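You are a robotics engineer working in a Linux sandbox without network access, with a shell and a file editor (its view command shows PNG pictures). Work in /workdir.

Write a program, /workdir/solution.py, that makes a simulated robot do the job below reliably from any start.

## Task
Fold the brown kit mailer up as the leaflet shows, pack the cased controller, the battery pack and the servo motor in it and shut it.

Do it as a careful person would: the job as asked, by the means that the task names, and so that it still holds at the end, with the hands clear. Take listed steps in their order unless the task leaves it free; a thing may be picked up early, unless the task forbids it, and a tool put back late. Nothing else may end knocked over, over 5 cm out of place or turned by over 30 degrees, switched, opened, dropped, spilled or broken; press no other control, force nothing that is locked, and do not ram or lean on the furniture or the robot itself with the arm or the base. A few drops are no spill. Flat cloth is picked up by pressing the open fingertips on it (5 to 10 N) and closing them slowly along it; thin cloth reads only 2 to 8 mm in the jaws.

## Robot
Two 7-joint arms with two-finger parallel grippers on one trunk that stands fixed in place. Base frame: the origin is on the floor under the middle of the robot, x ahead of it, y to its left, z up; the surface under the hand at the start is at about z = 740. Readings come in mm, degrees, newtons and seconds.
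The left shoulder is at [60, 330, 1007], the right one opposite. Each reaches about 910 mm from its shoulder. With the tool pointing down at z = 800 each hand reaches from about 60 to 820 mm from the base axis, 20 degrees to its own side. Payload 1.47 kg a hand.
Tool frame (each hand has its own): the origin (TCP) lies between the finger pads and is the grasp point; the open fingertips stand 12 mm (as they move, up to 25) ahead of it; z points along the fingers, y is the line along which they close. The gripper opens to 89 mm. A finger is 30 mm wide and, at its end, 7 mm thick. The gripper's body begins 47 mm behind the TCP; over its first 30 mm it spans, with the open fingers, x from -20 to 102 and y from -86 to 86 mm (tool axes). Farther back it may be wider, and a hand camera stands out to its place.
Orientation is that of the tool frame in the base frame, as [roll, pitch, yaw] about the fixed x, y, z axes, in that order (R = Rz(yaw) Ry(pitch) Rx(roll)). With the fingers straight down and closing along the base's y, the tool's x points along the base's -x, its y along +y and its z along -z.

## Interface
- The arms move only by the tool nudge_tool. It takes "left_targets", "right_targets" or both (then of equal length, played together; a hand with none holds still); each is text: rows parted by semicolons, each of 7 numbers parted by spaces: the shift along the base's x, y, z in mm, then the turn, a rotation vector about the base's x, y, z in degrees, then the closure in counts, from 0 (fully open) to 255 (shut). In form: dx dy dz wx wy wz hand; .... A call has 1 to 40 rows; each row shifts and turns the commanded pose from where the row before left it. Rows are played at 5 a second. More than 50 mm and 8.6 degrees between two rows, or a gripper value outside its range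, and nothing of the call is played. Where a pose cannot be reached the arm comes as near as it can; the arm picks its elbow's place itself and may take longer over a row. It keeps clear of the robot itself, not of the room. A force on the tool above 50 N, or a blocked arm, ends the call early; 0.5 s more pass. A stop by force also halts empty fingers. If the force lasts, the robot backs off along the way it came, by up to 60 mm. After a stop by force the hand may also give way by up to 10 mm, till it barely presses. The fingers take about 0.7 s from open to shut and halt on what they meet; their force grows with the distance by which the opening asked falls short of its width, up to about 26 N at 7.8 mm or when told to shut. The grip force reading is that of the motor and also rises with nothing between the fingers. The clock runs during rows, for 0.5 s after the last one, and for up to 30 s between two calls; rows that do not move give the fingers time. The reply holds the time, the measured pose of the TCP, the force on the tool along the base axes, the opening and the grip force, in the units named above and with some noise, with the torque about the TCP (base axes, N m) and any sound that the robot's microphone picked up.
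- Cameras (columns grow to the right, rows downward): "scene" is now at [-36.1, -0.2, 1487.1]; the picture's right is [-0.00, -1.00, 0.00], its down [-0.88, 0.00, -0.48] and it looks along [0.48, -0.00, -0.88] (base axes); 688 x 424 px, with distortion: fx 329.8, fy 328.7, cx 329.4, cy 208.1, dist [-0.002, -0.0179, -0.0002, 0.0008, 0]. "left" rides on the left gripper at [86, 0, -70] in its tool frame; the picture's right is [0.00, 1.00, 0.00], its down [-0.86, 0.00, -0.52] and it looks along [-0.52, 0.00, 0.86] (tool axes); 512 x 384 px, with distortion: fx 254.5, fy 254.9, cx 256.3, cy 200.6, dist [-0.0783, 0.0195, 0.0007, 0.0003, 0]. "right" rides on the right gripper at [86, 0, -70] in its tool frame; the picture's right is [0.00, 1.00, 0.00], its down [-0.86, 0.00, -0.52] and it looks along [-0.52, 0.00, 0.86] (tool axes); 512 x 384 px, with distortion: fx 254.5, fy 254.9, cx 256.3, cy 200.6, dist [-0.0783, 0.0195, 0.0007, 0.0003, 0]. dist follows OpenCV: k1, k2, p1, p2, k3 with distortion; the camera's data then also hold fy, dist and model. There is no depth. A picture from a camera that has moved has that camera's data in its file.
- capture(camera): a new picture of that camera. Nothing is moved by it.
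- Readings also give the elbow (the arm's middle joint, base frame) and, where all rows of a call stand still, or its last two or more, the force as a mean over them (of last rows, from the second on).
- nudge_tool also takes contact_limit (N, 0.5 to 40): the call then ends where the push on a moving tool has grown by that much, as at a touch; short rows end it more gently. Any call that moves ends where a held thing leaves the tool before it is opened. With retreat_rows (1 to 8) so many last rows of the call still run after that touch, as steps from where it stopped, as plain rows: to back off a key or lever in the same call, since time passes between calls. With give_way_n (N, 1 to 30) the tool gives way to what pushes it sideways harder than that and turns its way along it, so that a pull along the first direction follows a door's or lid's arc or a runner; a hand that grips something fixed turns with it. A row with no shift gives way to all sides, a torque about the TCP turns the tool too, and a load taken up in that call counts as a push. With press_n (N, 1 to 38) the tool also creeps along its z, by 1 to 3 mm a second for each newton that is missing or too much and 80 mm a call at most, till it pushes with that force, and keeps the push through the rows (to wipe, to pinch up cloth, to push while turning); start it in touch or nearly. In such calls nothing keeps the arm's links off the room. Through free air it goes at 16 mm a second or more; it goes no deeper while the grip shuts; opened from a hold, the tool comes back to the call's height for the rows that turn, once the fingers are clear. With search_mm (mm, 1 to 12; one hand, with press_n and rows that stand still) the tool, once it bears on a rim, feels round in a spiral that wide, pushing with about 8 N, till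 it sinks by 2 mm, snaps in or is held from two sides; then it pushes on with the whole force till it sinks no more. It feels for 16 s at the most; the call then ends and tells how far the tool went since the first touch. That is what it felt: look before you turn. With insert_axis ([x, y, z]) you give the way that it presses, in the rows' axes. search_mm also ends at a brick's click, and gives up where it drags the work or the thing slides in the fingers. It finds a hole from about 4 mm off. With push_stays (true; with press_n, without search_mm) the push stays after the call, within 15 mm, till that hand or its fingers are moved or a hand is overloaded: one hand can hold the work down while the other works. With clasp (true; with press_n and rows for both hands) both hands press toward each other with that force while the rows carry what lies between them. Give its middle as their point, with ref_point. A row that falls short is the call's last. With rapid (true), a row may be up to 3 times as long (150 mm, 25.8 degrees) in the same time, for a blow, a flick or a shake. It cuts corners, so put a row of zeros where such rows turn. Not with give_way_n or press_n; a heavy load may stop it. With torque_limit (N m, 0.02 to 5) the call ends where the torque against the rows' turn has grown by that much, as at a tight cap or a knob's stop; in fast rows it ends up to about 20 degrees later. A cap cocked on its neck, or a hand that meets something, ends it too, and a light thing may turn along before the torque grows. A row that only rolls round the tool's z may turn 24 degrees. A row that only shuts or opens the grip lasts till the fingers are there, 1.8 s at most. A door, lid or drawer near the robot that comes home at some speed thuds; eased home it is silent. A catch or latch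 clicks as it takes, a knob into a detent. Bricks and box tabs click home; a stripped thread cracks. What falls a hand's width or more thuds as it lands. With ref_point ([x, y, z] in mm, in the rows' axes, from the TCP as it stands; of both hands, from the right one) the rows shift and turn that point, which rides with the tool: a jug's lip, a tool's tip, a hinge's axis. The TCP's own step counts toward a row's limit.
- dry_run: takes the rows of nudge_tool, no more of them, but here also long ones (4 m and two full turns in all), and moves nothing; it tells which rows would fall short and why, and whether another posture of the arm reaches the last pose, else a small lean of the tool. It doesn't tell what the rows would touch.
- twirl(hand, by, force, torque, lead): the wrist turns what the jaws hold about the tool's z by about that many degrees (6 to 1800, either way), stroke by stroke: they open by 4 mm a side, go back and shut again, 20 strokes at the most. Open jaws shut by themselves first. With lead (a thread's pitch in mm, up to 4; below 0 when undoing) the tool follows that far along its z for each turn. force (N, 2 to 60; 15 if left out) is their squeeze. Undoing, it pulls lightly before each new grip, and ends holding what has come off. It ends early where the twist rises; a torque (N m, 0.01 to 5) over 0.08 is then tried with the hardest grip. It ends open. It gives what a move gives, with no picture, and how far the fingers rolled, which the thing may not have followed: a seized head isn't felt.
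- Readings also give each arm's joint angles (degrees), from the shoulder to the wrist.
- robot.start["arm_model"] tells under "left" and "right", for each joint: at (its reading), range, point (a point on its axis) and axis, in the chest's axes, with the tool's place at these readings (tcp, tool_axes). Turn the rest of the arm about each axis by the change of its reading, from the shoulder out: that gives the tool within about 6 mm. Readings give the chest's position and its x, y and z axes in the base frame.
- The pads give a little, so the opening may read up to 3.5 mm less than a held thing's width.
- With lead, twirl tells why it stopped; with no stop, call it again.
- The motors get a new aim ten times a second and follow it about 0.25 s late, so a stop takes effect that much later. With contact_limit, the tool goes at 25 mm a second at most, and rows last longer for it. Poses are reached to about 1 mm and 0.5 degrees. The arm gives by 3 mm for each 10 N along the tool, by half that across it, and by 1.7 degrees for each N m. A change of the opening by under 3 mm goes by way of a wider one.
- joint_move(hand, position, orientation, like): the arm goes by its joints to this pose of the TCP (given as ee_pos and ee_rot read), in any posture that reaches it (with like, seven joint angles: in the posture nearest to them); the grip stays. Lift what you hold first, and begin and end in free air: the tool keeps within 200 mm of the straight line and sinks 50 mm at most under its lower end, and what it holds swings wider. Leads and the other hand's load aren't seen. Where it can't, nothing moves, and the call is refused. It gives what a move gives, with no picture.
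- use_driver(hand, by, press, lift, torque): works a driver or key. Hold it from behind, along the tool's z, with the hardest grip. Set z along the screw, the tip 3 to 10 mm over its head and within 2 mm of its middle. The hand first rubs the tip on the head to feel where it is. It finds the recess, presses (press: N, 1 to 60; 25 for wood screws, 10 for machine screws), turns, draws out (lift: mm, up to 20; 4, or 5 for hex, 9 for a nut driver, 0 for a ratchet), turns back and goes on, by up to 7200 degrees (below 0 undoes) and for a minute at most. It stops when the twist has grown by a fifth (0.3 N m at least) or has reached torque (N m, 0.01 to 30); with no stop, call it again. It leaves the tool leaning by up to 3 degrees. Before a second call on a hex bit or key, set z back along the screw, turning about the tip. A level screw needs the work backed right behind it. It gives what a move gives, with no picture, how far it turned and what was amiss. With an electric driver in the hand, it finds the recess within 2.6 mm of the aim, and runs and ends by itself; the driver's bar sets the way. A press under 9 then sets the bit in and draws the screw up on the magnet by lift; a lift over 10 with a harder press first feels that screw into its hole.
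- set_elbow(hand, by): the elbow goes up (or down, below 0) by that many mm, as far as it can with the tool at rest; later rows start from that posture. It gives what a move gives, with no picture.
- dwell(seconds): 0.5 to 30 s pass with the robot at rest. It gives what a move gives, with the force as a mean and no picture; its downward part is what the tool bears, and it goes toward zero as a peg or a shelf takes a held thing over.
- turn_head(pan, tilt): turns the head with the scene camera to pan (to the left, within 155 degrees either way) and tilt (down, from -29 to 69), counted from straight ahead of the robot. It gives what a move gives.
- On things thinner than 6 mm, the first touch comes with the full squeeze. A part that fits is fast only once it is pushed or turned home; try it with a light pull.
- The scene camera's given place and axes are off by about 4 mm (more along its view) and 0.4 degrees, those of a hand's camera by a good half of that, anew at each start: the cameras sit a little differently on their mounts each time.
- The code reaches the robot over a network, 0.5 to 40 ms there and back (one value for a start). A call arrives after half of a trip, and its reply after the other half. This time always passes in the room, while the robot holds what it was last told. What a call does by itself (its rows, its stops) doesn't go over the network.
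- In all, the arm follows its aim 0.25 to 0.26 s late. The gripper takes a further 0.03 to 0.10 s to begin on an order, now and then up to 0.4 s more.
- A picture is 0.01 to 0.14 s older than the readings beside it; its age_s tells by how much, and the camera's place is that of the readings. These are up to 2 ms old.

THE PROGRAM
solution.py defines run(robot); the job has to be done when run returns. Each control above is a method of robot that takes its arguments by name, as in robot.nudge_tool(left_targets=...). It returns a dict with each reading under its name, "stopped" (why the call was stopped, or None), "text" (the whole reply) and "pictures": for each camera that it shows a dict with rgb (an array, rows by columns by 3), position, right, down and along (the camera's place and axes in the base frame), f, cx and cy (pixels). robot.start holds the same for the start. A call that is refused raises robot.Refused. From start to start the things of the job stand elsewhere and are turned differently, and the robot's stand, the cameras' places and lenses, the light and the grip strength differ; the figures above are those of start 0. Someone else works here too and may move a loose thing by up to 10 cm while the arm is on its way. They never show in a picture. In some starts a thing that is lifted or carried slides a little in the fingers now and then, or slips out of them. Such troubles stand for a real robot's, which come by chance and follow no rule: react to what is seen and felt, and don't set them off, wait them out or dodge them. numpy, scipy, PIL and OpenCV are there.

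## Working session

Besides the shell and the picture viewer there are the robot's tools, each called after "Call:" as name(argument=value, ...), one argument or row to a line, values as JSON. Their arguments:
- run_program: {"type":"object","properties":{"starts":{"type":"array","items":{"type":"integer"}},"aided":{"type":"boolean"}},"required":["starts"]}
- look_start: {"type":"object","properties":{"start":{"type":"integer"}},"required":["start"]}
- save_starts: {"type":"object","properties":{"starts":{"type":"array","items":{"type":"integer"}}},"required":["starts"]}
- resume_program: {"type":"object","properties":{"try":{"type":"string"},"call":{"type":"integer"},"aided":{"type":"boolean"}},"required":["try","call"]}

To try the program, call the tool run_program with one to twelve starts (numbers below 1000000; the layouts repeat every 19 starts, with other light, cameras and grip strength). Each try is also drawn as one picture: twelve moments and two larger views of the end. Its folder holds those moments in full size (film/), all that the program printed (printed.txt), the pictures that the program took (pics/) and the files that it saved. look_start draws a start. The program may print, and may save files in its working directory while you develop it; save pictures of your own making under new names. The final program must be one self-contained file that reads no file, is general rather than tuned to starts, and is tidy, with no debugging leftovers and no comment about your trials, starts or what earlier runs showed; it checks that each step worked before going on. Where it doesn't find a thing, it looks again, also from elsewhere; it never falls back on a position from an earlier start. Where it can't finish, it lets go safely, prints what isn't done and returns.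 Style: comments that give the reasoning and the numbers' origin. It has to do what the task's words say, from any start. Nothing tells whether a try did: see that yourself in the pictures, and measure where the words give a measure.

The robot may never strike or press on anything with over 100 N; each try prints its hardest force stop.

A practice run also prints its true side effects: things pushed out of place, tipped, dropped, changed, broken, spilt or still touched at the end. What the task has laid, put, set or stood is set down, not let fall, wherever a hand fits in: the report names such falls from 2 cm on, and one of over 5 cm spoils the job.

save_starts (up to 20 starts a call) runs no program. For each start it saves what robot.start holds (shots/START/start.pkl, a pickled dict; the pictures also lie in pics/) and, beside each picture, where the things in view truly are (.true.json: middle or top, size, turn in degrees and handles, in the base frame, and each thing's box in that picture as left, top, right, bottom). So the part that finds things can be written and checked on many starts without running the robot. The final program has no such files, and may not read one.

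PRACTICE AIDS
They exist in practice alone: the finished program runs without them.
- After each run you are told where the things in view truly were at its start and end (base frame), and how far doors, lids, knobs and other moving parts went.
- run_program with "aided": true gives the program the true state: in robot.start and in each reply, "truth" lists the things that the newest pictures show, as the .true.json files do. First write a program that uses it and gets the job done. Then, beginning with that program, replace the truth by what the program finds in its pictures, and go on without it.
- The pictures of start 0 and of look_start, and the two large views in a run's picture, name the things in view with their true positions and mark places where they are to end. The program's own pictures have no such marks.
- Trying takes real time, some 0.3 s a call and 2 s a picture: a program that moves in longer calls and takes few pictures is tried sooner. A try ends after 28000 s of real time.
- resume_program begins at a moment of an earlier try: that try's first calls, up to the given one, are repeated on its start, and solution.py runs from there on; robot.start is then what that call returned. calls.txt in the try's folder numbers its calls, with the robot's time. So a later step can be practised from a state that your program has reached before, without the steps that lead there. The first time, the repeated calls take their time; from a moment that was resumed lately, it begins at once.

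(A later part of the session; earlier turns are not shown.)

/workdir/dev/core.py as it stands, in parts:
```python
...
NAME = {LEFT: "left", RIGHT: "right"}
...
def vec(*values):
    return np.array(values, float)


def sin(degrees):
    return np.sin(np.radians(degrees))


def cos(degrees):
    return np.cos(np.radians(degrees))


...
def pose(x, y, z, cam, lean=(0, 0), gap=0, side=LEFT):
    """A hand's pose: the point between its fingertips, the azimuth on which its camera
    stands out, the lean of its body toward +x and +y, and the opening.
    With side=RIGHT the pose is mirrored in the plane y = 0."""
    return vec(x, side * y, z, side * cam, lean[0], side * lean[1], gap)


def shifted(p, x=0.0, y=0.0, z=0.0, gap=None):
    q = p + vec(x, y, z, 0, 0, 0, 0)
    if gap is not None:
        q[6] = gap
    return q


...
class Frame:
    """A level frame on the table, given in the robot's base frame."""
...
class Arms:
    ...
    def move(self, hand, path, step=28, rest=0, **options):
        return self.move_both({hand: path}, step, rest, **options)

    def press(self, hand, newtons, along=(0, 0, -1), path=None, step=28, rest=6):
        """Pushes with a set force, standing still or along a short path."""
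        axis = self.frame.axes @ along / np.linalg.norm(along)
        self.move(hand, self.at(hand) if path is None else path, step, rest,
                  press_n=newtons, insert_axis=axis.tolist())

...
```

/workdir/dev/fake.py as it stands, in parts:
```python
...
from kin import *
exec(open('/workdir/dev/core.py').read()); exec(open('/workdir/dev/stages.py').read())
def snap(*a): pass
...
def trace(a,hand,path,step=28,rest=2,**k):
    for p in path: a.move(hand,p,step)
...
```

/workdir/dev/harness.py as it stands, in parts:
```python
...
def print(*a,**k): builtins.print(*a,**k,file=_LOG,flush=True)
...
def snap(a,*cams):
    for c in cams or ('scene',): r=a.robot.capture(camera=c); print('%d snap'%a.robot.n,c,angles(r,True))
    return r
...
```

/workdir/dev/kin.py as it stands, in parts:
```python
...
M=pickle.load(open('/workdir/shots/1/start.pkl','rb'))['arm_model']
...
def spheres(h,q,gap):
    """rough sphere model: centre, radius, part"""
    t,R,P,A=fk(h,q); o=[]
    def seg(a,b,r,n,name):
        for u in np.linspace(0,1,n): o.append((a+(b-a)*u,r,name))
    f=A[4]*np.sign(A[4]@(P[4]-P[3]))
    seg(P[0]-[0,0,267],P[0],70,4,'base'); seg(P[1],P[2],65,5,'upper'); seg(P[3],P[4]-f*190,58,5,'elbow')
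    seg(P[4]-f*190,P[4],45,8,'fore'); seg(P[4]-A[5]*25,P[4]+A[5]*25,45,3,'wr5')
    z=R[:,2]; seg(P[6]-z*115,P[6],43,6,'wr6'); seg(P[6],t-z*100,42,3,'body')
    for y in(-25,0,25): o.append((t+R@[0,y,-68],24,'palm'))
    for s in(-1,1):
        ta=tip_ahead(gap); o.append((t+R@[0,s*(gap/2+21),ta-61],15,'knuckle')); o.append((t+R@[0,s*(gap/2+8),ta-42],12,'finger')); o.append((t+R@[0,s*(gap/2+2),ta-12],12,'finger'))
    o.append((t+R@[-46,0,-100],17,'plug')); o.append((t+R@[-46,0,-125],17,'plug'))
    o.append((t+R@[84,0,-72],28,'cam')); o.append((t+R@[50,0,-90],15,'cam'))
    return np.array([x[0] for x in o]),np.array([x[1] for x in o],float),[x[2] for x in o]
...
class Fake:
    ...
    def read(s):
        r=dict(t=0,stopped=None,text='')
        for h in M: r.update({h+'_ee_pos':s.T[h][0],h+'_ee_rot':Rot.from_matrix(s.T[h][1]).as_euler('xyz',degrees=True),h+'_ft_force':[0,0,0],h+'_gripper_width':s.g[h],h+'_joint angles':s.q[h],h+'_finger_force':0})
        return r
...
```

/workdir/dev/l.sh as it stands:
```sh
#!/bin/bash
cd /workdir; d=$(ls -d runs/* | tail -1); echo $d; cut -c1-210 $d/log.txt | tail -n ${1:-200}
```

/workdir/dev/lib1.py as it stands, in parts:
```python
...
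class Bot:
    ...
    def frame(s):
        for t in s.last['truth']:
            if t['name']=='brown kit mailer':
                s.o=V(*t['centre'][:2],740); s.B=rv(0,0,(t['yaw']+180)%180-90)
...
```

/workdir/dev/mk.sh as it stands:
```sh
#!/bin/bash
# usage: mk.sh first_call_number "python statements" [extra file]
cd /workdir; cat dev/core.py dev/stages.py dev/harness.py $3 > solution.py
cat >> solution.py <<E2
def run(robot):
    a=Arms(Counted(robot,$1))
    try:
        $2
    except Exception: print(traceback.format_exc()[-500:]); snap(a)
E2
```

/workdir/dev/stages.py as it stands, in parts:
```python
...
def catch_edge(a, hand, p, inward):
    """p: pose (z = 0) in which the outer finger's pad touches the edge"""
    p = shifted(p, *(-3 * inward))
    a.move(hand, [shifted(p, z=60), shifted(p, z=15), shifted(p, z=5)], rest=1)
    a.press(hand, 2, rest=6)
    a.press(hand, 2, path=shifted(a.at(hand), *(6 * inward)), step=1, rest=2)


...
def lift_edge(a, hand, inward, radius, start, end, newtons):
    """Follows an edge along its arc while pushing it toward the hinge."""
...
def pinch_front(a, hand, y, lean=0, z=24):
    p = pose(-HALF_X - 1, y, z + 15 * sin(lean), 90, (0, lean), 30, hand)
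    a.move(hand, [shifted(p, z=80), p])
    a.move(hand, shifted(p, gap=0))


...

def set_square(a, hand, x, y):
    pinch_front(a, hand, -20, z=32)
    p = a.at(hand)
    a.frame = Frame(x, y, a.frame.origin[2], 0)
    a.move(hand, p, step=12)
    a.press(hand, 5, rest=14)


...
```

```bash
cd /workdir; dev/l.sh
```

```text
runs/031_start7
31 snap scene F=90 B=8 lfe=-7 rfe=-7 lbe=0 rbe=0 lo=0 lt=-0 ro=1 rt=-0 ri=-0 box(345 20 741 y0 t0)
32 t98 back_wall r(241 -107 6) F(-0.3 0.0 0.3) box(345 20 742 y0 t0) 
33 t101 back_wall r(230 -109 7) F(2.4 -0.5 0.3) B=9 box(343 20 741 y0 t0) 
34 t105 lift_edge r(220 -109 41) F(3.8 -0.9 1.1) B=19 lid=2 rw=2 box(342 20 742 y0 t0) 
35 t109 lift_edge r(195 -108 86) F(3.6 -1.2 1.0) F=90 B=34 lid=7 
36 t110 trace r(169 -109 108) F(3.2 -0.9 1.6) B=44 lid=10 
37 t112 trace r(138 -108 124) F(2.7 -1.1 1.9) F=96 B=52 lid=9 tk=-1 rw=3 box(342 20 747 y0 t5) 
38 t113 trace r(105 -109 134) F(2.3 -2.0 1.4) F=97 B=63 tk=-4 rw=4 box(342 20 748 y0 t7) 
39 t115 trace r(71 -109 137) F(3.3 -2.1 1.4) F=95 B=83 lid=1 tk=-10 rw=7 box(342 20 746 y0 t5) 
40 t116 trace r(34 -109 131) F(0.9 0.3 0.6) B=96 lid=5 tk=-1 rw=4 box(343 20 747 y-1 t5) 
41 t118 trace r(20 -109 129) F(6.5 -2.7 3.4) B=104 lid=-2 tk=-8 rw=14 box(342 20 747 y-1 t6) 
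42 t121 back_wall r(263 -108 118) F(0.0 -0.1 -0.7) F=90 B=45 lid=1 tk=1 rw=1 box(344 21 742 y0 t0) 
43 t122 unpinch l(-56 -16 96) F(-0.4 0.3 0.0) F=86 box(344 21 741 y0 t0) 
44 t125 back_wall l(-3 209 108) F(0.5 0.8 0.3) r(265 -37 118) F(-0.1 -0.1 0.4)  
45 t126 hold_down l(-2 210 5) F(0.3 0.1 0.0)  
46 t129 hold_down l(-1 210 3) F(-4.3 0.8 17.8) w82.7 box(344 21 742 y0 t0) 
47 snap scene F=86 B=45 lid=1 tk=1 lfe=-7 lbe=0 lo=-0 lt=-0 li=0 lw=0 rw=1 box(344 21 742 y0 t0)
48 t131 trace r(213 -37 153) F(0.2 0.0 0.2) B=52 
49 t132 trace r(179 -37 178) F(0.1 -0.1 0.1) B=61 lid=2 
50 t134 trace r(124 -29 199) F(0.2 0.0 0.0) B=74 lid=4 
51 t136 trace r(64 -21 206) F(0.7 -0.3 -0.2) B=88 lid=5 
52 t138 trace r(10 1 197) F(0.7 -0.4 -0.1) B=102 lid=6 
53 t140 trace r(-34 20 164) F(0.7 0.1 0.3) B=117 
54 t142 trace r(-28 22 107) F(0.5 -0.4 0.7) B=128 box(345 21 742 y0 t0) 
55 t143 trace r(-8 21 70) F(0.7 0.5 2.1) B=135 lid=5 
56 t145 trace r(11 22 48) F(1.2 0.5 6.0) B=138 lid=4 lbe=-5 box(345 21 741 y0 t0) 
57 t146 trace r(18 22 40) F(1.7 0.7 7.8) B=140 lid=2 lbe=-8 
58 t154 back_wall r(17 22 39) F(1.3 1.6 6.3) lbe=-10 
59 t156 trace r(-0 22 74) F(0.4 -0.3 0.7) B=131 lbe=-1 box(343 20 742 y0 t0) 
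60 t158 trace r(-17 20 127) F(0.1 0.0 0.3) B=121 lid=3 
61 t160 trace r(-27 21 194) F(0.0 -0.1 0.2) B=114 
62 t162 trace r(26 22 211) F(0.1 0.2 -0.1) B=100 
63 t164 trace r(82 22 214) F(0.4 0.0 -0.2) B=86 lid=2 
64 t165 trace r(128 21 203) F(0.1 -0.2 -0.1) B=82 
65 t168 back_wall r(57 -219 249) F(0.8 0.1 0.3)  
66 t170 let_go l(-1 216 96) F(0.1 -0.1 -0.3) box(343 20 741 y0 t0) 
67 snap scene F=85 B=82 lid=1 tk=1 lfe=-7 lbe=-1 lo=0 lt=-0 li=0 lw=0 rw=1 box(343 20 741 y0 t0)
```

```bash
cd /workdir
cat >> dev/stages.py <<'E'


def ears(a, w):
    def at(x, y, lean=(0, 0), z=30):
        return pose(x, y, z, 90, lean, 0, w)
    back = [at(80, 150, (0, 30)), at(50, 144, (-5, 30)), at(34, 126, (-12, 22)), at(26, 108, (-15, 12)), at(28, 92, (-15, 5)), at(34, 86, (-15, 0))]
    front = [at(-78, 150), at(-45, 146), at(-29, 128), at(-22, 108, (5, 0)), at(-24, 92, (8, 0)), at(-29, 86, (8, 0))]
    a.move(w, [at(80, 200, (0, 30), 90), back[0]])
    snap(a, NAME[w], 'scene')
    trace(a, w, back[1:], step=8)
    a.move(w, a.at(w), rest=15)
    a.move(w, back[:1:-1] + [at(30, 150, (-10, 15), 85), shifted(front[0], z=55), front[0]], step=12)
    snap(a, NAME[w], 'scene')
    trace(a, w, front[1:], step=8)
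    a.move(w, a.at(w), rest=15)
    a.move(w, front[:1:-1] + [at(-30, 150, z=90)], step=12)
    snap(a, NAME[w], 'scene')
E
python3 dev/fake.py "[0,14]" "a.frame=Frame({0:285,14:455}[n],0,740,0); pinch_front(a,LEFT,70,12); ears(a,RIGHT); unpinch(a,LEFT); pinch_front(a,RIGHT,70,12); ears(a,LEFT)"
dev/mk.sh 66 "locate(a); a.aim[RIGHT][6]=0; pinch_front(a,LEFT,70,12); ears(a,RIGHT); unpinch(a,LEFT); pinch_front(a,RIGHT,70,12); ears(a,LEFT)"
```

```text
0 [285.   0.] 0 clear 68 plug-plug ears:125 | J7 131 ears:121 | J4 130..175 J6 -0..72 J5 92 J2 -3 
14 [455.   0.] 0 clear 68 plug-plug ears:125 | J7 132 ears:121 | J4 124..150 J6 6..72 J5 59 J2 22 
```

Call:
resume_program(
  try="031_start7",
  call=66,
  aided=true,
)

```text
start 7: the program ran to its end; ended at 248 s after 48 calls; force stops 0; side effects: kit box front is still touched; picture: runs/032_start7/film.png
truly, at the start (base frame, mm): brown kit mailer middle [438.0, 65.0, 741.0], turned -101.0 degrees; cased controller middle [336.0, -272.0, 749.0], turned -2.0 degrees; brown kit mailer inside top [442.0, 65.0, 743.0], turned -101.0 degrees; battery pack middle [576.0, 412.0, 748.0], turned -126.0 degrees; servo motor middle [629.0, 313.0, 750.0], turned -18.0 degrees; brown kit mailer right wall top middle [406.0, -103.0, 741.0], turned to 0.0 degrees (shut 90.0, open 0.0); brown kit mailer right inner wall middle [400.0, -138.0, 741.0], turned to 0.0 degrees (shut 90.0, open 0.0); brown kit mailer right outer wall middle [413.0, -68.0, 741.0], turned to -0.0 degrees (shut 90.0, open 0.0); brown kit mailer right back ear middle [501.0, -74.0, 741.0], turned to 0.0 degrees (shut 90.0, open 0.0); brown kit mailer right front ear middle [329.0, -41.0, 741.0], turned to -0.0 degrees (shut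 90.0, open 0.0); brown kit mailer right lid wing middle [590.0, -82.0, 741.0], turned to 0.0 degrees (shut 90.0, open 0.0); brown kit mailer left inner wall middle [477.0, 269.0, 741.0], turned to 0.0 degrees (shut 90.0, open 0.0); brown kit mailer left wall top middle [471.0, 234.0, 741.0], turned to 0.0 degrees (shut 90.0, open 0.0); brown kit mailer back wall middle [526.0, 49.0, 741.0], turned to -0.0 degrees (shut 90.0, open 0.0); brown kit mailer left outer wall middle [464.0, 199.0, 741.0], turned to -0.0 degrees (shut 90.0, open 0.0); brown kit mailer left front ear middle [376.0, 205.0, 741.0], turned to -0.0 degrees (shut 90.0, open 0.0)
truly, at the end (base frame, mm): brown kit mailer middle [344.0, 21.0, 742.0], turned -90.0 degrees; cased controller middle [336.0, -272.0, 749.0], turned -2.0 degrees; brown kit mailer inside top [348.0, 20.0, 743.0], turned -90.0 degrees; brown kit mailer right front ear middle [312.0, -84.0, 773.0], turned to 79.7 degrees (shut 90.0, open 0.0); brown kit mailer front wall middle [288.0, 21.0, 774.0], turned to 89.8 degrees (shut 90.0, open 0.0); brown kit mailer left front ear middle [313.0, 123.0, 773.0], turned to 85.3 degrees (shut 90.0, open 0.0); brown kit mailer right outer wall middle [344.0, -115.0, 742.0], turned to 0.6 degrees (shut 90.0, open 0.0); brown kit mailer right back ear middle [389.0, -85.0, 779.0], turned to 78.4 degrees (shut 90.0, open 0.0); brown kit mailer left back ear middle [389.0, 126.0, 779.0], turned to 78.1 degrees (shut 90.0, open 0.0); brown kit mailer left outer wall middle [344.0, 157.0, 742.0], turned to 0.4 degrees (shut 90.0, open 0.0); brown kit mailer left wall top middle [344.0, 192.0, 742.0], turned to -0.3 degrees (shut 90.0, open 0.0); brown kit mailer left lid wing middle [423.0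, 121.0, 862.0], turned to 69.6 degrees (shut 90.0, open 0.0); brown kit mailer right wall top middle [344.0, -151.0, 742.0], turned to 0.2 degrees (shut 90.0, open 0.0); brown kit mailer left inner wall middle [345.0, 228.0, 742.0], turned to 0.2 degrees (shut 90.0, open 0.0); brown kit mailer back wall middle [413.0, 20.0, 772.0], turned to 69.1 degrees (shut 90.0, open 0.0); brown kit mailer right lid wing middle [423.0, -81.0, 862.0], turned to 67.5 degrees (shut 90.0, open 0.0)
truly, parts that move: brown kit mailer right wall top turns from 90 (shut) to 0 (open) degrees: 0 at the start, 0 to 0.2 on the way, 0.2 at the end; brown kit mailer right inner wall turns from 90 (shut) to 0 (open) degrees: 0 at the start, 0 to 0.1 on the way, 0.1 at the end; brown kit mailer right outer wall turns from 90 (shut) to 0 (open) degrees: -0 at the start, -0 to 1.6 on the way, 0.6 at the end; brown kit mailer right back ear turns from 90 (shut) to 0 (open) degrees: 0 at the start, -9.5 to 136.9 on the way, 78.4 at the end; brown kit mailer right front ear turns from 90 (shut) to 0 (open) degrees: -0 at the start, -7.1 to 139.1 on the way, 79.7 at the end; brown kit mailer right lid wing turns from 90 (shut) to 0 (open) degrees: 0 at the start, 0 to 123.6 on the way, 67.5 at the end; brown kit mailer left inner wall turns from 90 (shut) to 0 (open) degrees: 0 at the start, 0 to 0.3 on the way, 0.2 at the end; brown kit mailer left wall top turns from 90 (shut) to 0 (open) degrees: 0 at the start, -0.3 to 0 on the way, -0.3 at the end
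```

```bash
cd /workdir; dev/l.sh
```

```text
runs/032_start7
67 snap scene F=85 B=82 lid=1 tk=1 lfe=-7 lbe=-1 rbe=-1 lo=0 lt=-0 li=0 lw=0 rw=1 box(343 20 741 y0 t0)
68 t173 pinch_fron l(-60 70 25) F(-0.7 0.9 0.0) rfe=-7 
69 t174 pinch_fron l(-59 70 26) F(0.2 -0.2 -0.6) w2.8 F=90 B=80 box(341 20 742 y0 t0) 
70 t176 ears r(81 -154 30) F(-0.2 0.2 -0.4) B=80 
71 snap right F=90 B=80 lfe=-7 lbe=-1 rbe=-1 lo=0 lt=-0 ro=0 rt=0 ri=0 rw=1 box(341 20 742 y0 t0)
72 snap scene F=90 B=80 lfe=-7 rfe=-7 rbe=-1 lo=0 lt=-0 ro=0 rt=0 ri=0 rw=1 box(341 20 742 y0 t0)
73 t178 trace r(51 -146 28) F(1.0 -0.8 -0.2) B=91 rbe=19 box(340 20 742 y0 t0) 
74 t180 trace r(36 -129 30) F(0.1 -3.2 1.6) B=86 rbe=61 lo=1 rw=58 box(342 24 742 y1 t0) 
75 t183 trace r(28 -111 28) F(0.6 -2.9 -0.0) F=91 B=85 rbe=97 rw=103 box(341 21 744 y0 t1) 
76 t184 trace r(30 -93 29) F(-0.1 -3.7 0.4) F=90 B=82 rbe=126 rw=110 box(342 23 742 y1 t0) 
77 t185 trace r(36 -88 29) F(-0.3 -2.8 0.8) B=74 rbe=136 rw=123 box(343 22 742 y1 t0) 
78 t189 ears r(36 -88 29) F(-0.6 -2.5 0.6)  
79 t195 ears r(-69 -152 41) F(-2.3 -14.7 43.9) B=72 rfe=-0 rbe=78 ro=2 box(340 21 743 y0 t1) 
80 snap right F=91 B=72 lid=1 lfe=-7 rfe=-0 rbe=78 ro=2 rt=0 ri=0 lw=0 rw=70 box(340 21 743 y0 t1)
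81 snap scene F=91 B=72 lfe=-7 rfe=-0 rbe=78 lo=1 ro=2 rt=0 ri=0 lw=0 rw=70 box(340 21 743 y0 t1)
82 t197 trace r(-43 -147 28) F(-0.4 -0.6 -0.5) F=90 rfe=36 ro=1 box(341 21 742 y0 t0) 
83 t198 trace r(-27 -128 28) F(-1.0 -1.0 -0.1) rfe=70 box(342 21 742 y1 t0) 
84 t200 trace r(-19 -108 27) F(-0.2 -1.1 0.2) rfe=103 box(341 21 742 y0 t0) 
85 t201 trace r(-22 -91 29) F(-0.1 -0.9 0.1) B=71 rfe=128 rw=69 box(340 21 742 y0 t0) 
86 t203 trace r(-27 -86 29) F(0.6 -0.5 -0.1) rfe=139 box(340 20 742 y0 t0) 
87 t206 ears r(-27 -86 29) F(0.8 -0.4 -0.0)  
88 t209 ears r(-28 -151 88) F(-0.1 0.3 -0.2) rfe=80 rw=68 
89 snap right F=90 B=71 lfe=-7 rfe=80 rbe=78 lo=1 lt=-0 ro=1 rt=0 ri=0 rw=68 box(340 20 742 y0 t0)
90 snap scene F=90 lfe=-7 rfe=80 lbe=-1 rbe=78 lo=1 lt=-0 ro=1 rt=0 ri=0 rw=68 box(340 20 742 y0 t0)
91 t211 unpinch l(-58 67 104) F(0.5 0.3 0.6) F=86 box(341 20 741 y0 t0) 
92 t213 pinch_fron r(-56 -72 26) F(0.5 0.4 -0.7)  
93 t214 pinch_fron r(-55 -72 26) F(-0.2 -0.5 -0.6) w2.8 F=90 box(345 20 742 y0 t0) 
94 t216 ears l(89 152 36) F(6.6 10.5 10.9) F=91 lbe=-5 box(343 17 741 y0 t0) 
95 snap left F=91 rfe=80 lbe=-5 rbe=78 lo=0 lt=-0 li=0 ro=0 rt=0 ri=0 lw=0 box(343 17 741 y0 t0)
96 snap scene F=91 B=63 rfe=80 lbe=-5 rbe=78 lo=0 lt=-0 li=0 ro=0 rt=0 ri=0 lw=0 box(343 17 741 y0 t0)
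97 t218 trace l(49 143 28) F(-0.5 4.5 3.4) F=90 lbe=32 box(346 18 742 y-1 t0) 
98 t220 trace l(33 128 30) F(2.0 7.3 -0.1) F=91 lbe=64 lw=8 box(346 17 743 y-1 t1) 
99 t221 trace l(24 107 28) F(0.0 2.2 0.1) F=90 B=75 lbe=101 lw=76 box(346 19 742 y-1 t0) 
100 t223 trace l(28 91 27) F(-0.4 2.6 0.9) B=73 lbe=126 lw=107 box(345 19 742 y-1 t0) 
101 t224 trace l(33 85 28) F(-0.7 2.2 0.5) B=71 lbe=136 lw=123 box(346 19 742 y-1 t0) 
102 t228 ears l(33 85 28) F(-0.5 1.8 0.1)  
103 t234 ears l(-77 147 29) F(-0.4 0.3 -0.2) B=68 lbe=78 box(344 20 742 y0 t0) 
104 snap left F=90 B=68 lfe=-7 rfe=80 lbe=78 rbe=78 lo=0 lt=-0 li=0 ro=1 rt=0 ri=0 box(344 20 742 y0 t0)
105 snap scene F=90 B=68 lfe=-7 rfe=80 lbe=78 rbe=78 lo=0 lt=-0 li=0 ro=1 rt=0 box(344 20 742 y0 t0)
106 t236 trace l(-45 143 29) F(-1.5 0.4 -0.4) lfe=32 box(346 20 742 y-1 t0) 
107 t237 trace l(-27 126 29) F(-0.7 1.1 -0.1) lfe=74 lw=70 box(345 20 742 y-1 t0) 
108 t239 trace l(-21 107 28) F(0.0 1.4 0.1) lfe=109 box(345 20 742 y0 t0) 
109 t240 trace l(-24 89 29) F(0.5 0.9 -0.4) B=69 lfe=137 box(344 21 742 y0 t0) 
110 t241 trace l(-28 84 29) F(0.5 1.0 -0.1) lfe=148 
111 t245 ears l(-28 84 29) F(0.6 0.8 0.0)  
112 t248 ears l(-29 148 88) F(-0.1 -0.1 0.5) lfe=85 box(344 20 742 y0 t0) 
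113 snap left F=90 lfe=85 rfe=80 lbe=78 rbe=78 lo=0 lt=-0 li=0 ro=1 rt=0 lw=70 box(344 20 742 y0 t0)
114 snap scene F=90 B=69 lfe=85 rfe=80 lbe=78 rbe=78 lo=0 lt=-0 li=0 ro=1 rt=0 ri=0 lw=70 box(344 20 742 y0 t0)
```

```bash
cd /workdir; ls runs/032_start7/pics/*.png | xargs -n1 basename | tr '\n' ' '; cat > dev/crop.py <<'E'
#!/usr/bin/env python3
# usage: crop.py out cols files...  scene pictures cropped around the box, hand pictures whole
import cv2,numpy as np,sys,os
out,cols=sys.argv[1],int(sys.argv[2]); ims=[]
for f in sys.argv[3:]:
    a=cv2.imread(f)
    if a.shape[1]==688: a=a[130:280,225:425]
    else: a=a[::-1,::-1]
    a=cv2.resize(a,(440,330),interpolation=cv2.INTER_CUBIC)
    a=(255*(a/255.)**0.7).astype('uint8')
    cv2.putText(a,os.path.basename(f)[:-4],(3,14),0,0.5,(0,255,255),1); ims.append(a)
while len(ims)%cols: ims.append(ims[0]*0)
cv2.imwrite(out,np.vstack([np.hstack(ims[i:i+cols]) for i in range(0,len(ims),cols)]))
E
chmod +x dev/crop.py; cd runs/032_start7/pics; ../../../dev/crop.py /workdir/pics/m.png 3 072_scene.png 081_scene.png 090_scene.png 096_scene.png 113_left.png 114_scene.png
```

```text
094_scene.png 098_right.png 099_scene.png 108_right.png 109_scene.png 118_right.png 119_scene.png 124_left.png 125_scene.png 134_left.png 135_scene.png 144_left.png 145_scene.png [ WARN:0@0.008] global loadsave.cpp:275 findDecoder imread_('072_scene.png'): can't open/read file: check file path/integrity
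Traceback (most recent call last):
  File "/workdir/runs/032_start7/pics/../../../dev/crop.py", line 7, in <module>
    if a.shape[1]==688: a=a[130:280,225:425]
       ^^^^^^^
AttributeError: 'NoneType' object has no attribute 'shape'
```

View /workdir/pics/m.png

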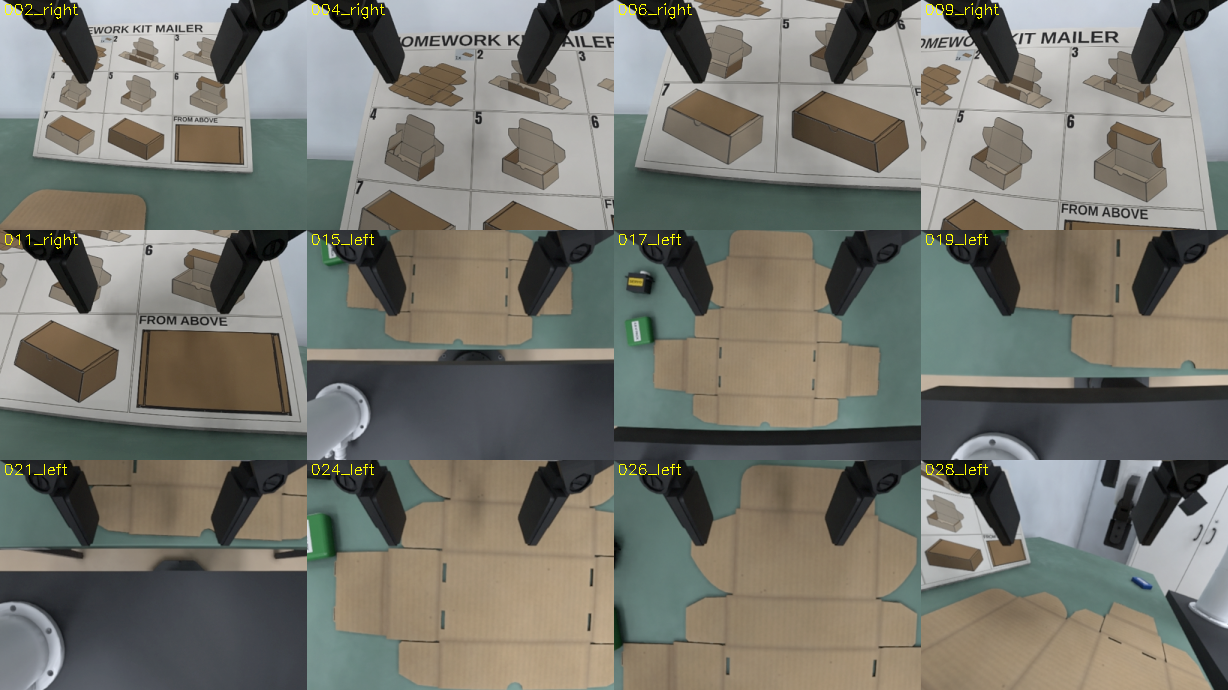

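```bash
cd /workdir; sed -i "s|r=a.robot.capture(camera=c); print|r=a.robot.capture(camera=c); cv2.imwrite('s%d.png'%a.robot.n,r['pictures'][c]['rgb'][...,::-1]); print|" dev/harness.py; cd runs/032_start7/pics; ../../../dev/crop.py /workdir/pics/m.png 3 099_scene.png 109_scene.png 119_scene.png 125_scene.png 144_left.png 145_scene.png
```

```text
(no output)
```

View /workdir/pics/m.png

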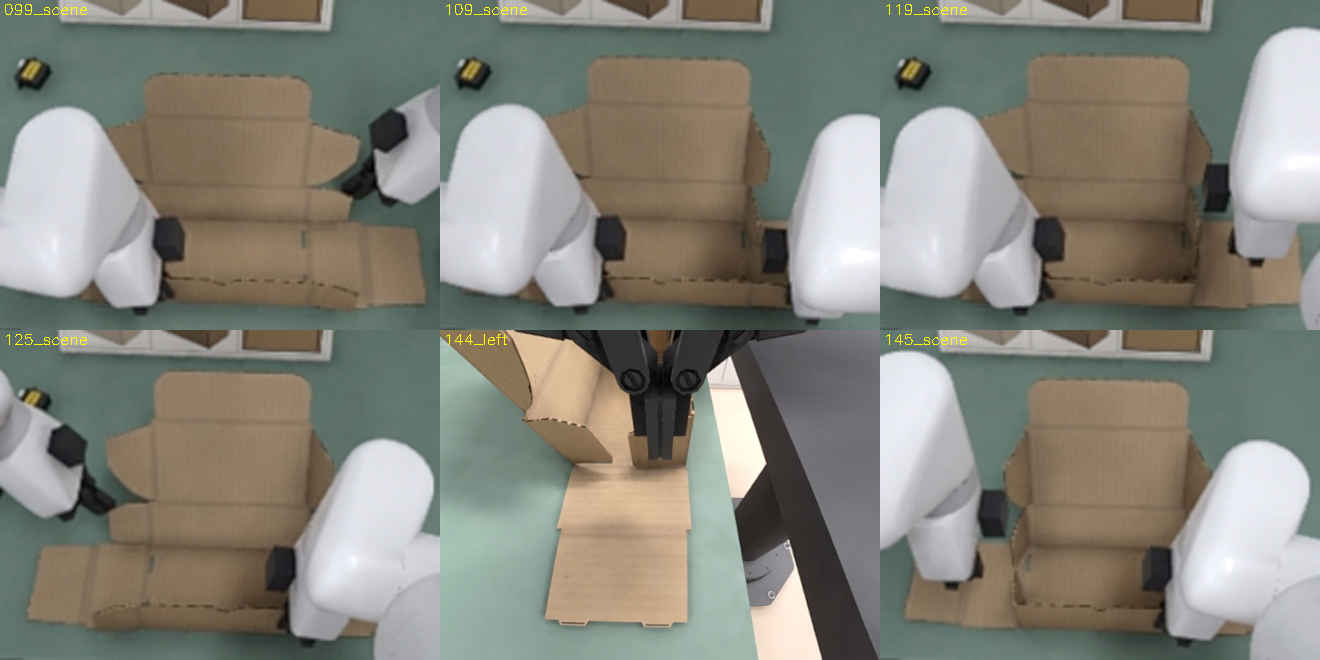

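```bash
cd /workdir; python3 - <<'E'
s=open('/workdir/dev/stages.py').read()
s=s[:s.index('def ears')]
s+='''def ears(a, w):
    def at(x, y, z, lean=(0, 0)):
        return pose(x, y, z, 90, lean, 0, w)
    back = [at(86, 150, 20, (0, 35)), at(56, 146, 20, (-18, 33)), at(36, 128, 20, (-30, 22)), at(28, 110, 18, (-30, 12)), at(29, 93, 16, (-30, 5)), at(35, 85, 15, (-28, 0))]
    front = [at(-86, 150, 25), at(-45, 146, 25), at(-29, 128, 25), at(-23, 108, 25, (5, 0)), at(-24, 92, 25, (8, 0)), at(-29, 85, 25, (8, 0))]
    a.move(w, [at(90, 190, 90, (0, 35)), at(90, 180, 24, (0, 35))])
    snap(a, NAME[w], 'scene')
    trace(a, w, back, step=8)
    a.move(w, a.at(w), rest=12)
    a.move(w, back[:1:-1] + [at(25, 180, 25, (-20, 15)), at(-86, 185, 25)], step=12)
    snap(a, NAME[w], 'scene')
    a.move(w, front, step=8, rest=12)
    a.move(w, front[:1:-1] + [at(-30, 160, 90)], step=12)
    snap(a, NAME[w], 'scene')


def side_wall(a, w):
    inward = vec(0, -w, 0)

    def jaws(inner, outer, z, lean=0):
        return pose(0, (inner + outer) / 2, z, -180, (0, lean), outer - inner, w)
    a.move(w, jaws(180, 240, 120, 3))
    catch_edge(a, w, jaws(180, 240, 0, 3), inward)
    a.press(w, 2, path=shifted(a.at(w), *(3 * inward)), step=1, rest=2)
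    snap(a, NAME[w], 'scene')
    lift_edge(a, w, inward, 135, 0, 35, 5)
    p = a.at(w)
    trace(a, w, [shifted(p, *(135 * (cos(35) - cos(t)) * inward + vec(0, 0, 135 * (sin(t) - sin(35)) - 0.4 * (t - 35)))) for t in (42, 50, 60, 70, 80, 90)], step=6)
    snap(a, NAME[w], 'scene')
    trace(a, w, [jaws(50, 90, 105), jaws(45, 75, 95), jaws(55, 60, 85), jaws(58, 58, 72)], step=5)
    snap(a, NAME[w], 'scene')
'''
open('/workdir/dev/stages.py','w').write(s)
E
python3 dev/fake.py "[0,14]" "a.frame=Frame({0:285,14:455}[n],0,740,0); pinch_front(a,LEFT,70,12); ears(a,RIGHT); unpinch(a,LEFT); pinch_front(a,RIGHT,60,12); ears(a,LEFT); side_wall(a,LEFT)"
dev/mk.sh 66 "locate(a); a.aim[RIGHT][6]=0; pinch_front(a,LEFT,70,12); ears(a,RIGHT); unpinch(a,LEFT); pinch_front(a,RIGHT,60,12); locate(a); ears(a,LEFT); side_wall(a,LEFT)"
```

```text
0 [285.   0.] 0 clear -45 wr5-wr5 side_wall:143 | J7 251 side_wall:136 | J4 127..169 J6 -95..72 J5 175 J2 2 | IK 0.464 ears:121
14 [455.   0.] 0 clear 33 wr5-wr6 ears:121 | J7 170 side_wall:136 | J4 113..156 J6 -18..72 J5 175 J2 33 | IK 0.003 ears:121
```

Call:
resume_program(
  try="031_start7",
  call=66,
  aided=true,
)

```text
start 7: the program ran to its end; ended at 222 s after 32 calls; force stops 1, the hardest at 50 N; side effects: kit box front is still touched; kit box left back ear is still touched; kit box left side is still touched; kit box left front ear is still touched; picture: runs/033_start7/film.png
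truly, at the start (base frame, mm): brown kit mailer middle [438.0, 65.0, 741.0], turned -101.0 degrees; cased controller middle [336.0, -272.0, 749.0], turned -2.0 degrees; brown kit mailer inside top [442.0, 65.0, 743.0], turned -101.0 degrees; battery pack middle [576.0, 412.0, 748.0], turned -126.0 degrees; servo motor middle [629.0, 313.0, 750.0], turned -18.0 degrees; brown kit mailer right wall top middle [406.0, -103.0, 741.0], turned to 0.0 degrees (shut 90.0, open 0.0); brown kit mailer right inner wall middle [400.0, -138.0, 741.0], turned to 0.0 degrees (shut 90.0, open 0.0); brown kit mailer right outer wall middle [413.0, -68.0, 741.0], turned to -0.0 degrees (shut 90.0, open 0.0); brown kit mailer right back ear middle [501.0, -74.0, 741.0], turned to 0.0 degrees (shut 90.0, open 0.0); brown kit mailer right front ear middle [329.0, -41.0, 741.0], turned to -0.0 degrees (shut 90.0, open 0.0); brown kit mailer right lid wing middle [590.0, -82.0, 741.0], turned to 0.0 degrees (shut 90.0, open 0.0); brown kit mailer left inner wall middle [477.0, 269.0, 741.0], turned to 0.0 degrees (shut 90.0, open 0.0); brown kit mailer left wall top middle [471.0, 234.0, 741.0], turned to 0.0 degrees (shut 90.0, open 0.0); brown kit mailer back wall middle [526.0, 49.0, 741.0], turned to -0.0 degrees (shut 90.0, open 0.0); brown kit mailer left outer wall middle [464.0, 199.0, 741.0], turned to -0.0 degrees (shut 90.0, open 0.0); brown kit mailer left front ear middle [376.0, 205.0, 741.0], turned to -0.0 degrees (shut 90.0, open 0.0)
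truly, at the end (base frame, mm): brown kit mailer middle [345.0, 19.0, 742.0], turned -90.0 degrees; cased controller middle [336.0, -272.0, 749.0], turned -2.0 degrees; brown kit mailer inside top [349.0, 19.0, 743.0], turned -90.0 degrees; servo motor middle [629.0, 313.0, 750.0], turned -18.0 degrees; brown kit mailer left back ear middle [380.0, 118.0, 775.0], turned to 92.2 degrees (shut 90.0, open 0.0); brown kit mailer left outer wall middle [346.0, 155.0, 741.0], turned to 0.2 degrees (shut 90.0, open 0.0); brown kit mailer right front ear middle [312.0, -86.0, 773.0], turned to 77.4 degrees (shut 90.0, open 0.0); brown kit mailer left wall top middle [346.0, 191.0, 742.0], turned to 1.1 degrees (shut 90.0, open 0.0); brown kit mailer front wall middle [289.0, 20.0, 774.0], turned to 90.0 degrees (shut 90.0, open 0.0); brown kit mailer left front ear middle [286.0, 144.0, 773.0], turned to -7.9 degrees (shut 90.0, open 0.0); brown kit mailer left inner wall middle [346.0, 226.0, 743.0], turned to 0.4 degrees (shut 90.0, open 0.0); brown kit mailer right back ear middle [379.0, -84.0, 775.0], turned to 83.7 degrees (shut 90.0, open 0.0); brown kit mailer right outer wall middle [344.0, -117.0, 742.0], turned to -0.1 degrees (shut 90.0, open 0.0); brown kit mailer left lid wing middle [412.0, 135.0, 861.0], turned to 0.2 degrees (shut 90.0, open 0.0); brown kit mailer back wall middle [404.0, 19.0, 774.0], turned to 85.0 degrees (shut 90.0, open 0.0); brown kit mailer right lid wing middle [410.0, -97.0, 862.0], turned to 1.2 degrees (shut 90.0, open 0.0)
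truly, parts that move: brown kit mailer right wall top turns from 90 (shut) to 0 (open) degrees: 0 at the start, 0 to 0 on the way, 0 at the end; brown kit mailer right inner wall turns from 90 (shut) to 0 (open) degrees: 0 at the start, 0 to 0 on the way, 0 at the end; brown kit mailer right outer wall turns from 90 (shut) to 0 (open) degrees: -0 at the start, -0.1 to 0.1 on the way, -0.1 at the end; brown kit mailer right back ear turns from 90 (shut) to 0 (open) degrees: 0 at the start, -1.1 to 147 on the way, 83.7 at the end; brown kit mailer right front ear turns from 90 (shut) to 0 (open) degrees: -0 at the start, -7.1 to 139.6 on the way, 77.4 at the end; brown kit mailer right lid wing turns from 90 (shut) to 0 (open) degrees: 0 at the start, 0 to 1.2 on the way, 1.2 at the end; brown kit mailer left inner wall turns from 90 (shut) to 0 (open) degrees: 0 at the start, 0 to 0.4 on the way, 0.4 at the end; brown kit mailer left wall top turns from 90 (shut) to 0 (open) degrees: 0 at the start, -0.3 to 1.1 on the way, 1.1 at the end
```

```bash
cd /workdir; dev/l.sh | grep -v "snap left\|snap right"
```

```text
runs/033_start7
67 snap scene F=85 B=82 lid=1 tk=1 lfe=-7 lbe=-1 rbe=-1 lo=0 lt=-0 li=0 lw=0 rw=1 box(343 20 741 y0 t0)
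68 t173 pinch_fron l(-59 70 25) F(-0.5 0.7 0.0) rfe=-7 
69 t174 pinch_fron l(-59 69 26) F(0.3 0.1 -0.1) w2.6 F=90 B=80 box(340 21 742 y0 t0) 
70 t176 ears r(91 -184 24) F(-0.8 -0.4 0.2) box(341 21 742 y0 t0) 
72 snap scene F=90 B=80 lfe=-7 lbe=-1 rbe=-1 lo=0 lt=-0 ro=0 rt=0 ri=0 rw=1 box(341 21 742 y0 t0)
73 t178 trace r(88 -152 17) F(-0.1 0.0 0.1)  
74 t180 trace r(57 -148 18) F(0.8 -1.3 -0.1) rbe=21 box(340 21 742 y0 t0) 
75 t181 trace r(37 -131 19) F(0.6 -1.3 -0.8) rbe=57 
76 t184 trace r(30 -111 18) F(0.8 -1.6 0.0) B=84 rbe=99 
77 t186 trace r(31 -94 15) F(-0.2 -0.7 0.3) B=80 rbe=132 box(341 21 742 y0 t0) 
78 t187 trace r(36 -87 16) F(-0.7 -0.6 0.4) B=75 rbe=147 
79 t190 ears r(36 -87 15) F(-0.6 -0.8 0.2) B=74 
80 t195 ears r(-86 -186 24) F(0.2 0.1 -0.2) B=74 rbe=84 
82 snap scene F=90 B=74 lfe=-7 rfe=-7 lbe=-1 rbe=84 lo=0 lt=-0 ro=0 rt=0 ri=0 box(341 21 742 y0 t0)
83 t203 ears r(-28 -86 24) F(0.5 -0.3 0.2) rfe=140 box(340 21 742 y0 t0) 
84 t206 ears r(-29 -160 90) F(-0.4 -0.7 0.2) rfe=78 box(341 21 742 y0 t0) 
86 snap scene F=90 lfe=-7 rfe=78 lbe=-1 rbe=84 lo=0 lt=-0 ro=0 rt=0 ri=0 rw=1 box(340 21 742 y0 t0)
87 t207 unpinch l(-58 71 107) F(-0.7 0.1 0.3) F=86 box(341 21 741 y0 t0) 
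88 t209 pinch_fron r(-56 -62 25) F(0.6 -0.1 -0.4)  
89 t210 pinch_fron r(-55 -62 26) F(-0.5 0.8 -0.3) w2.4 F=90 box(345 21 742 y0 t0) 
90 snap scene F=90 B=73 lfe=-7 rfe=77 lbe=-1 rbe=84 lo=0 ro=0 rt=0 ri=0 lw=0 rw=1 box(345 21 742 y0 t0)
91 t213 ears l(90 179 24) F(-0.1 -0.4 0.0)  
93 snap scene F=90 B=73 rfe=77 lbe=-1 rbe=84 lo=0 lt=-0 li=0 ro=0 rt=0 ri=0 lw=0 box(345 21 742 y0 t0)
94 t215 trace l(85 148 19) F(-0.2 -0.4 0.3)  
95 t216 trace l(56 145 19) F(0.8 0.5 0.2) B=88 lbe=24 box(344 21 742 y0 t0) 
96 t218 trace l(36 127 19) F(0.8 1.2 0.6) B=90 lbe=66 
97 t222 trace l(25 113 8) F(4.6 13.7 38.8) B=85 lfe=-8 lbe=92 lt=1 box(345 19 742 y0 t0) stopped in row 5 (left hand): the force on the tool passed its limit a
h({hand: path}, step, rest, **options)
           ~~~~~~~~~~~~~~^^^^^^^^^^^^^^^^^^^^^^^^^^^^^^^^^^^^^
  File "solution.py", line 332, in _move_both
    try: return _mb(s,paths,*a,**k)
                ~~~^^^^^^^^^^^^^^^^
  File "solution.py", line 149, in move_both
    raise Trouble(stopped or "a pose is out of reach")
<run_path>.Trouble: stopped in row 5 (left hand): the force on the tool passed its limit at 50 N (the readings are from after the stop); the commanded pose is now the measured one

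98 snap scene F=90 B=85 lfe=-8 rfe=77 lbe=92 rbe=84 lo=0 lt=1 li=0 ro=-0 rt=0 lw=0 box(345 19 742 y0 t0)
```

```bash
cd /workdir
python3 - <<'E'
s=open('/workdir/dev/stages.py').read()
s=s.replace("at(56, 146, 20, (-18, 33)), at(36, 128, 20, (-30, 22)), at(28, 110, 18, (-30, 12)), at(29, 93, 16, (-30, 5)), at(35, 85, 15, (-28, 0))]",
"at(56, 147, 20, (-7, 33)), at(32, 136, 20, (-14, 28)), at(26, 120, 18, (-20, 15)), at(26, 105, 16, (-21, 5)), at(29, 93, 15, (-22, 0)), at(34, 86, 15, (-22, 0))]")
s=s.replace('''def set_square(a, hand, x, y):
    pinch_front(a, hand, -20, z=32)
    p = a.at(hand)
    a.frame = Frame(x, y, a.frame.origin[2], 0)
    a.move(hand, p, step=12)
''','''def slide(a, hand, x, y):
    p = a.at(hand)
    a.frame = Frame(x, y, a.frame.origin[2], 0)
    a.move(hand, p, step=12)


def set_square(a, hand, x, y):
    pinch_front(a, hand, -20, z=32)
    slide(a, hand, x, y)
''')
open('/workdir/dev/stages.py','w').write(s)
k=open('/workdir/dev/kin.py').read()
k=k.replace("[-46,0,-100],17","[-52,0,-100],23").replace("[-46,0,-125],17","[-52,0,-125],23")
open('/workdir/dev/kin.py','w').write(k)
E
python3 dev/fake.py "[0,1,14]" "a.frame=Frame({0:400,1:430,14:460}[n],0,740,0); pinch_front(a,LEFT,70,12); ears(a,RIGHT); unpinch(a,LEFT); pinch_front(a,RIGHT,60,12); ears(a,LEFT); side_wall(a,LEFT)"
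dev/mk.sh 66 "locate(a); a.aim[RIGHT][6]=0; pinch_front(a,LEFT,70,12); locate(a); slide(a,LEFT,430,20); slide(a,LEFT,440,0); ears(a,RIGHT); unpinch(a,LEFT); pinch_front(a,RIGHT,60,12); locate(a); ears(a,LEFT); side_wall(a,LEFT)"
```

```text
0 [400.   0.] 0 clear 25 wr5-wr6 side_wall:147 | J7 273 side_wall:139 | J4 105..164 J6 -95..72 J5 128 J2 88 
1 [430.   0.] 0 clear 32 plug-plug ears:125 | J7 169 side_wall:139 | J4 127..160 J6 -7..72 J5 91 J2 26 
14 [460.   0.] 0 clear 32 plug-plug ears:125 | J7 170 side_wall:140 | J4 120..155 J6 -5..72 J5 79 J2 27 
```

```bash
cd /workdir; awk '{if($1<81) print $1,"R",$9,$10,$11,$12,$13,$14,$15; else if($1>90) print $1,"L",$2,$3,$4,$5,$6,$7,$8}' runs/033_start7/joints.txt; awk '{if($1>93&&$1<104) print $1,"L",$2,$3,$4,$5,$6,$7,$8}' runs/032_start7/joints.txt; python3 -c "
import sys; sys.path.insert(0,'dev')
from kin import *
print(M['left']['range'])"
```

```text
68 R 28.9 -21.7 -6.5 130.6 -2.7 71.0 113.8
69 R 28.9 -21.7 -6.5 130.6 -2.6 71.0 113.8
70 R 35.2 10.7 -25.5 143.1 66.9 42.7 43.1
73 R 37.5 12.1 -22.3 142.5 71.4 40.1 43.7
74 R 42.7 3.4 -16.5 154.0 113.3 23.4 7.6
75 R 51.8 3.0 -16.6 151.8 173.3 12.0 -47.4
76 R 127.8 30.0 -68.9 149.4 136.5 7.6 22.2
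77 R 113.9 27.5 -51.0 141.8 128.6 -6.2 29.9
78 R 86.8 23.8 -24.3 133.4 127.9 -20.0 24.1
79 R 86.8 23.8 -24.3 133.4 127.9 -20.0 24.0
80 R 163.0 41.8 -109.6 167.2 58.6 47.2 89.5
91 L 21.5 9.9 -18.3 143.3 61.8 44.6 41.1
94 L 24.0 10.5 -15.2 143.7 66.0 41.6 42.0
95 L 28.2 1.1 -9.6 156.8 105.4 25.9 8.1
96 L 33.9 -0.1 -3.9 155.9 162.7 13.4 -42.1
97 L 70.2 5.8 -34.8 149.6 173.8 4.8 -47.5
94 L 24.4 5.3 -13.1 145.5 58.2 36.8 51.8
97 L 27.1 -0.5 -9.7 154.8 69.1 28.9 44.5
98 L 34.4 -4.3 -2.0 159.5 80.5 12.3 45.2
99 L 30.9 -3.6 10.0 164.3 37.5 0.4 93.7
100 L 0.3 -2.4 33.2 160.5 -22.3 6.5 145.6
101 L -0.6 0.0 35.9 155.0 -33.6 15.2 157.2
102 L -0.6 0.0 35.9 155.0 -33.6 15.2 157.2
103 L 23.2 -20.4 18.6 169.9 13.3 30.2 119.3
[[-175.0, 175.0], [-116.0, 118.0], [-175.0, 175.0], [-3.0, 181.0], [-175.0, 175.0], [-95.0, 178.0], [-175.0, 175.0]]
```

```bash
cd /workdir; python3 - <<'E'
s=open('/workdir/dev/stages.py').read()
i,j=s.index('def ears'),s.index('def side_wall')
s=s[:i]+'''def ears(a, w):
    def rear_pad(x, y, z, lean):
        return pose(x - 18, y, z, 90, (0, lean), 36, w)

    def blade(x, y, z=22):
        return pose(x, y, z, 90, (0, 12), 0, w)
    back = [rear_pad(78, 148, 20, 33), rear_pad(48, 146, 20, 33), rear_pad(22, 134, 20, 30), rear_pad(17, 112, 18, 18), rear_pad(17, 90, 16, 12), rear_pad(17, 66, 16, 12)]
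    front = [blade(-84, 148), blade(-45, 146), blade(-24, 130), blade(-19, 108), blade(-19, 66)]
    a.move(w, [rear_pad(78, 185, 90, 33), rear_pad(78, 180, 22, 33)])
    snap(a, NAME[w], 'scene')
    trace(a, w, back, step=8)
    a.move(w, a.at(w), rest=12)
    a.move(w, back[:1:-1] + [blade(-10, 180), blade(-84, 185)], step=12)
    snap(a, NAME[w], 'scene')
    a.move(w, front, step=8, rest=12)
    a.move(w, front[:1:-1] + [blade(-30, 160, 90)], step=12)
    snap(a, NAME[w], 'scene')


'''+s[j:]
open('/workdir/dev/stages.py','w').write(s)
E
python3 dev/fake.py "[0,1,14]" "a.frame=Frame({0:400,1:430,14:460}[n],0,740,0); pinch_front(a,LEFT,70,12); ears(a,RIGHT); unpinch(a,LEFT); pinch_front(a,RIGHT,70,12); ears(a,LEFT); side_wall(a,LEFT)"
dev/mk.sh 66 "locate(a); a.aim[RIGHT][6]=0; pinch_front(a,LEFT,70,12); locate(a); slide(a,LEFT,430,20); slide(a,LEFT,450,0); ears(a,RIGHT); unpinch(a,LEFT); pinch_front(a,RIGHT,70,12); locate(a); ears(a,LEFT); side_wall(a,LEFT)"
```

```text
0 [400.   0.] 0 clear 44 plug-plug pinch_front:73 | J7 170 side_wall:143 | J4 130..167 J6 20..72 J5 63 J2 14 
1 [430.   0.] 0 clear 44 plug-plug pinch_front:73 | J7 170 side_wall:143 | J4 128..162 J6 21..72 J5 60 J2 18 
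14 [460.   0.] 0 clear 44 plug-plug pinch_front:73 | J7 168 side_wall:143 | J4 123..157 J6 23..72 J5 57 J2 22 
```

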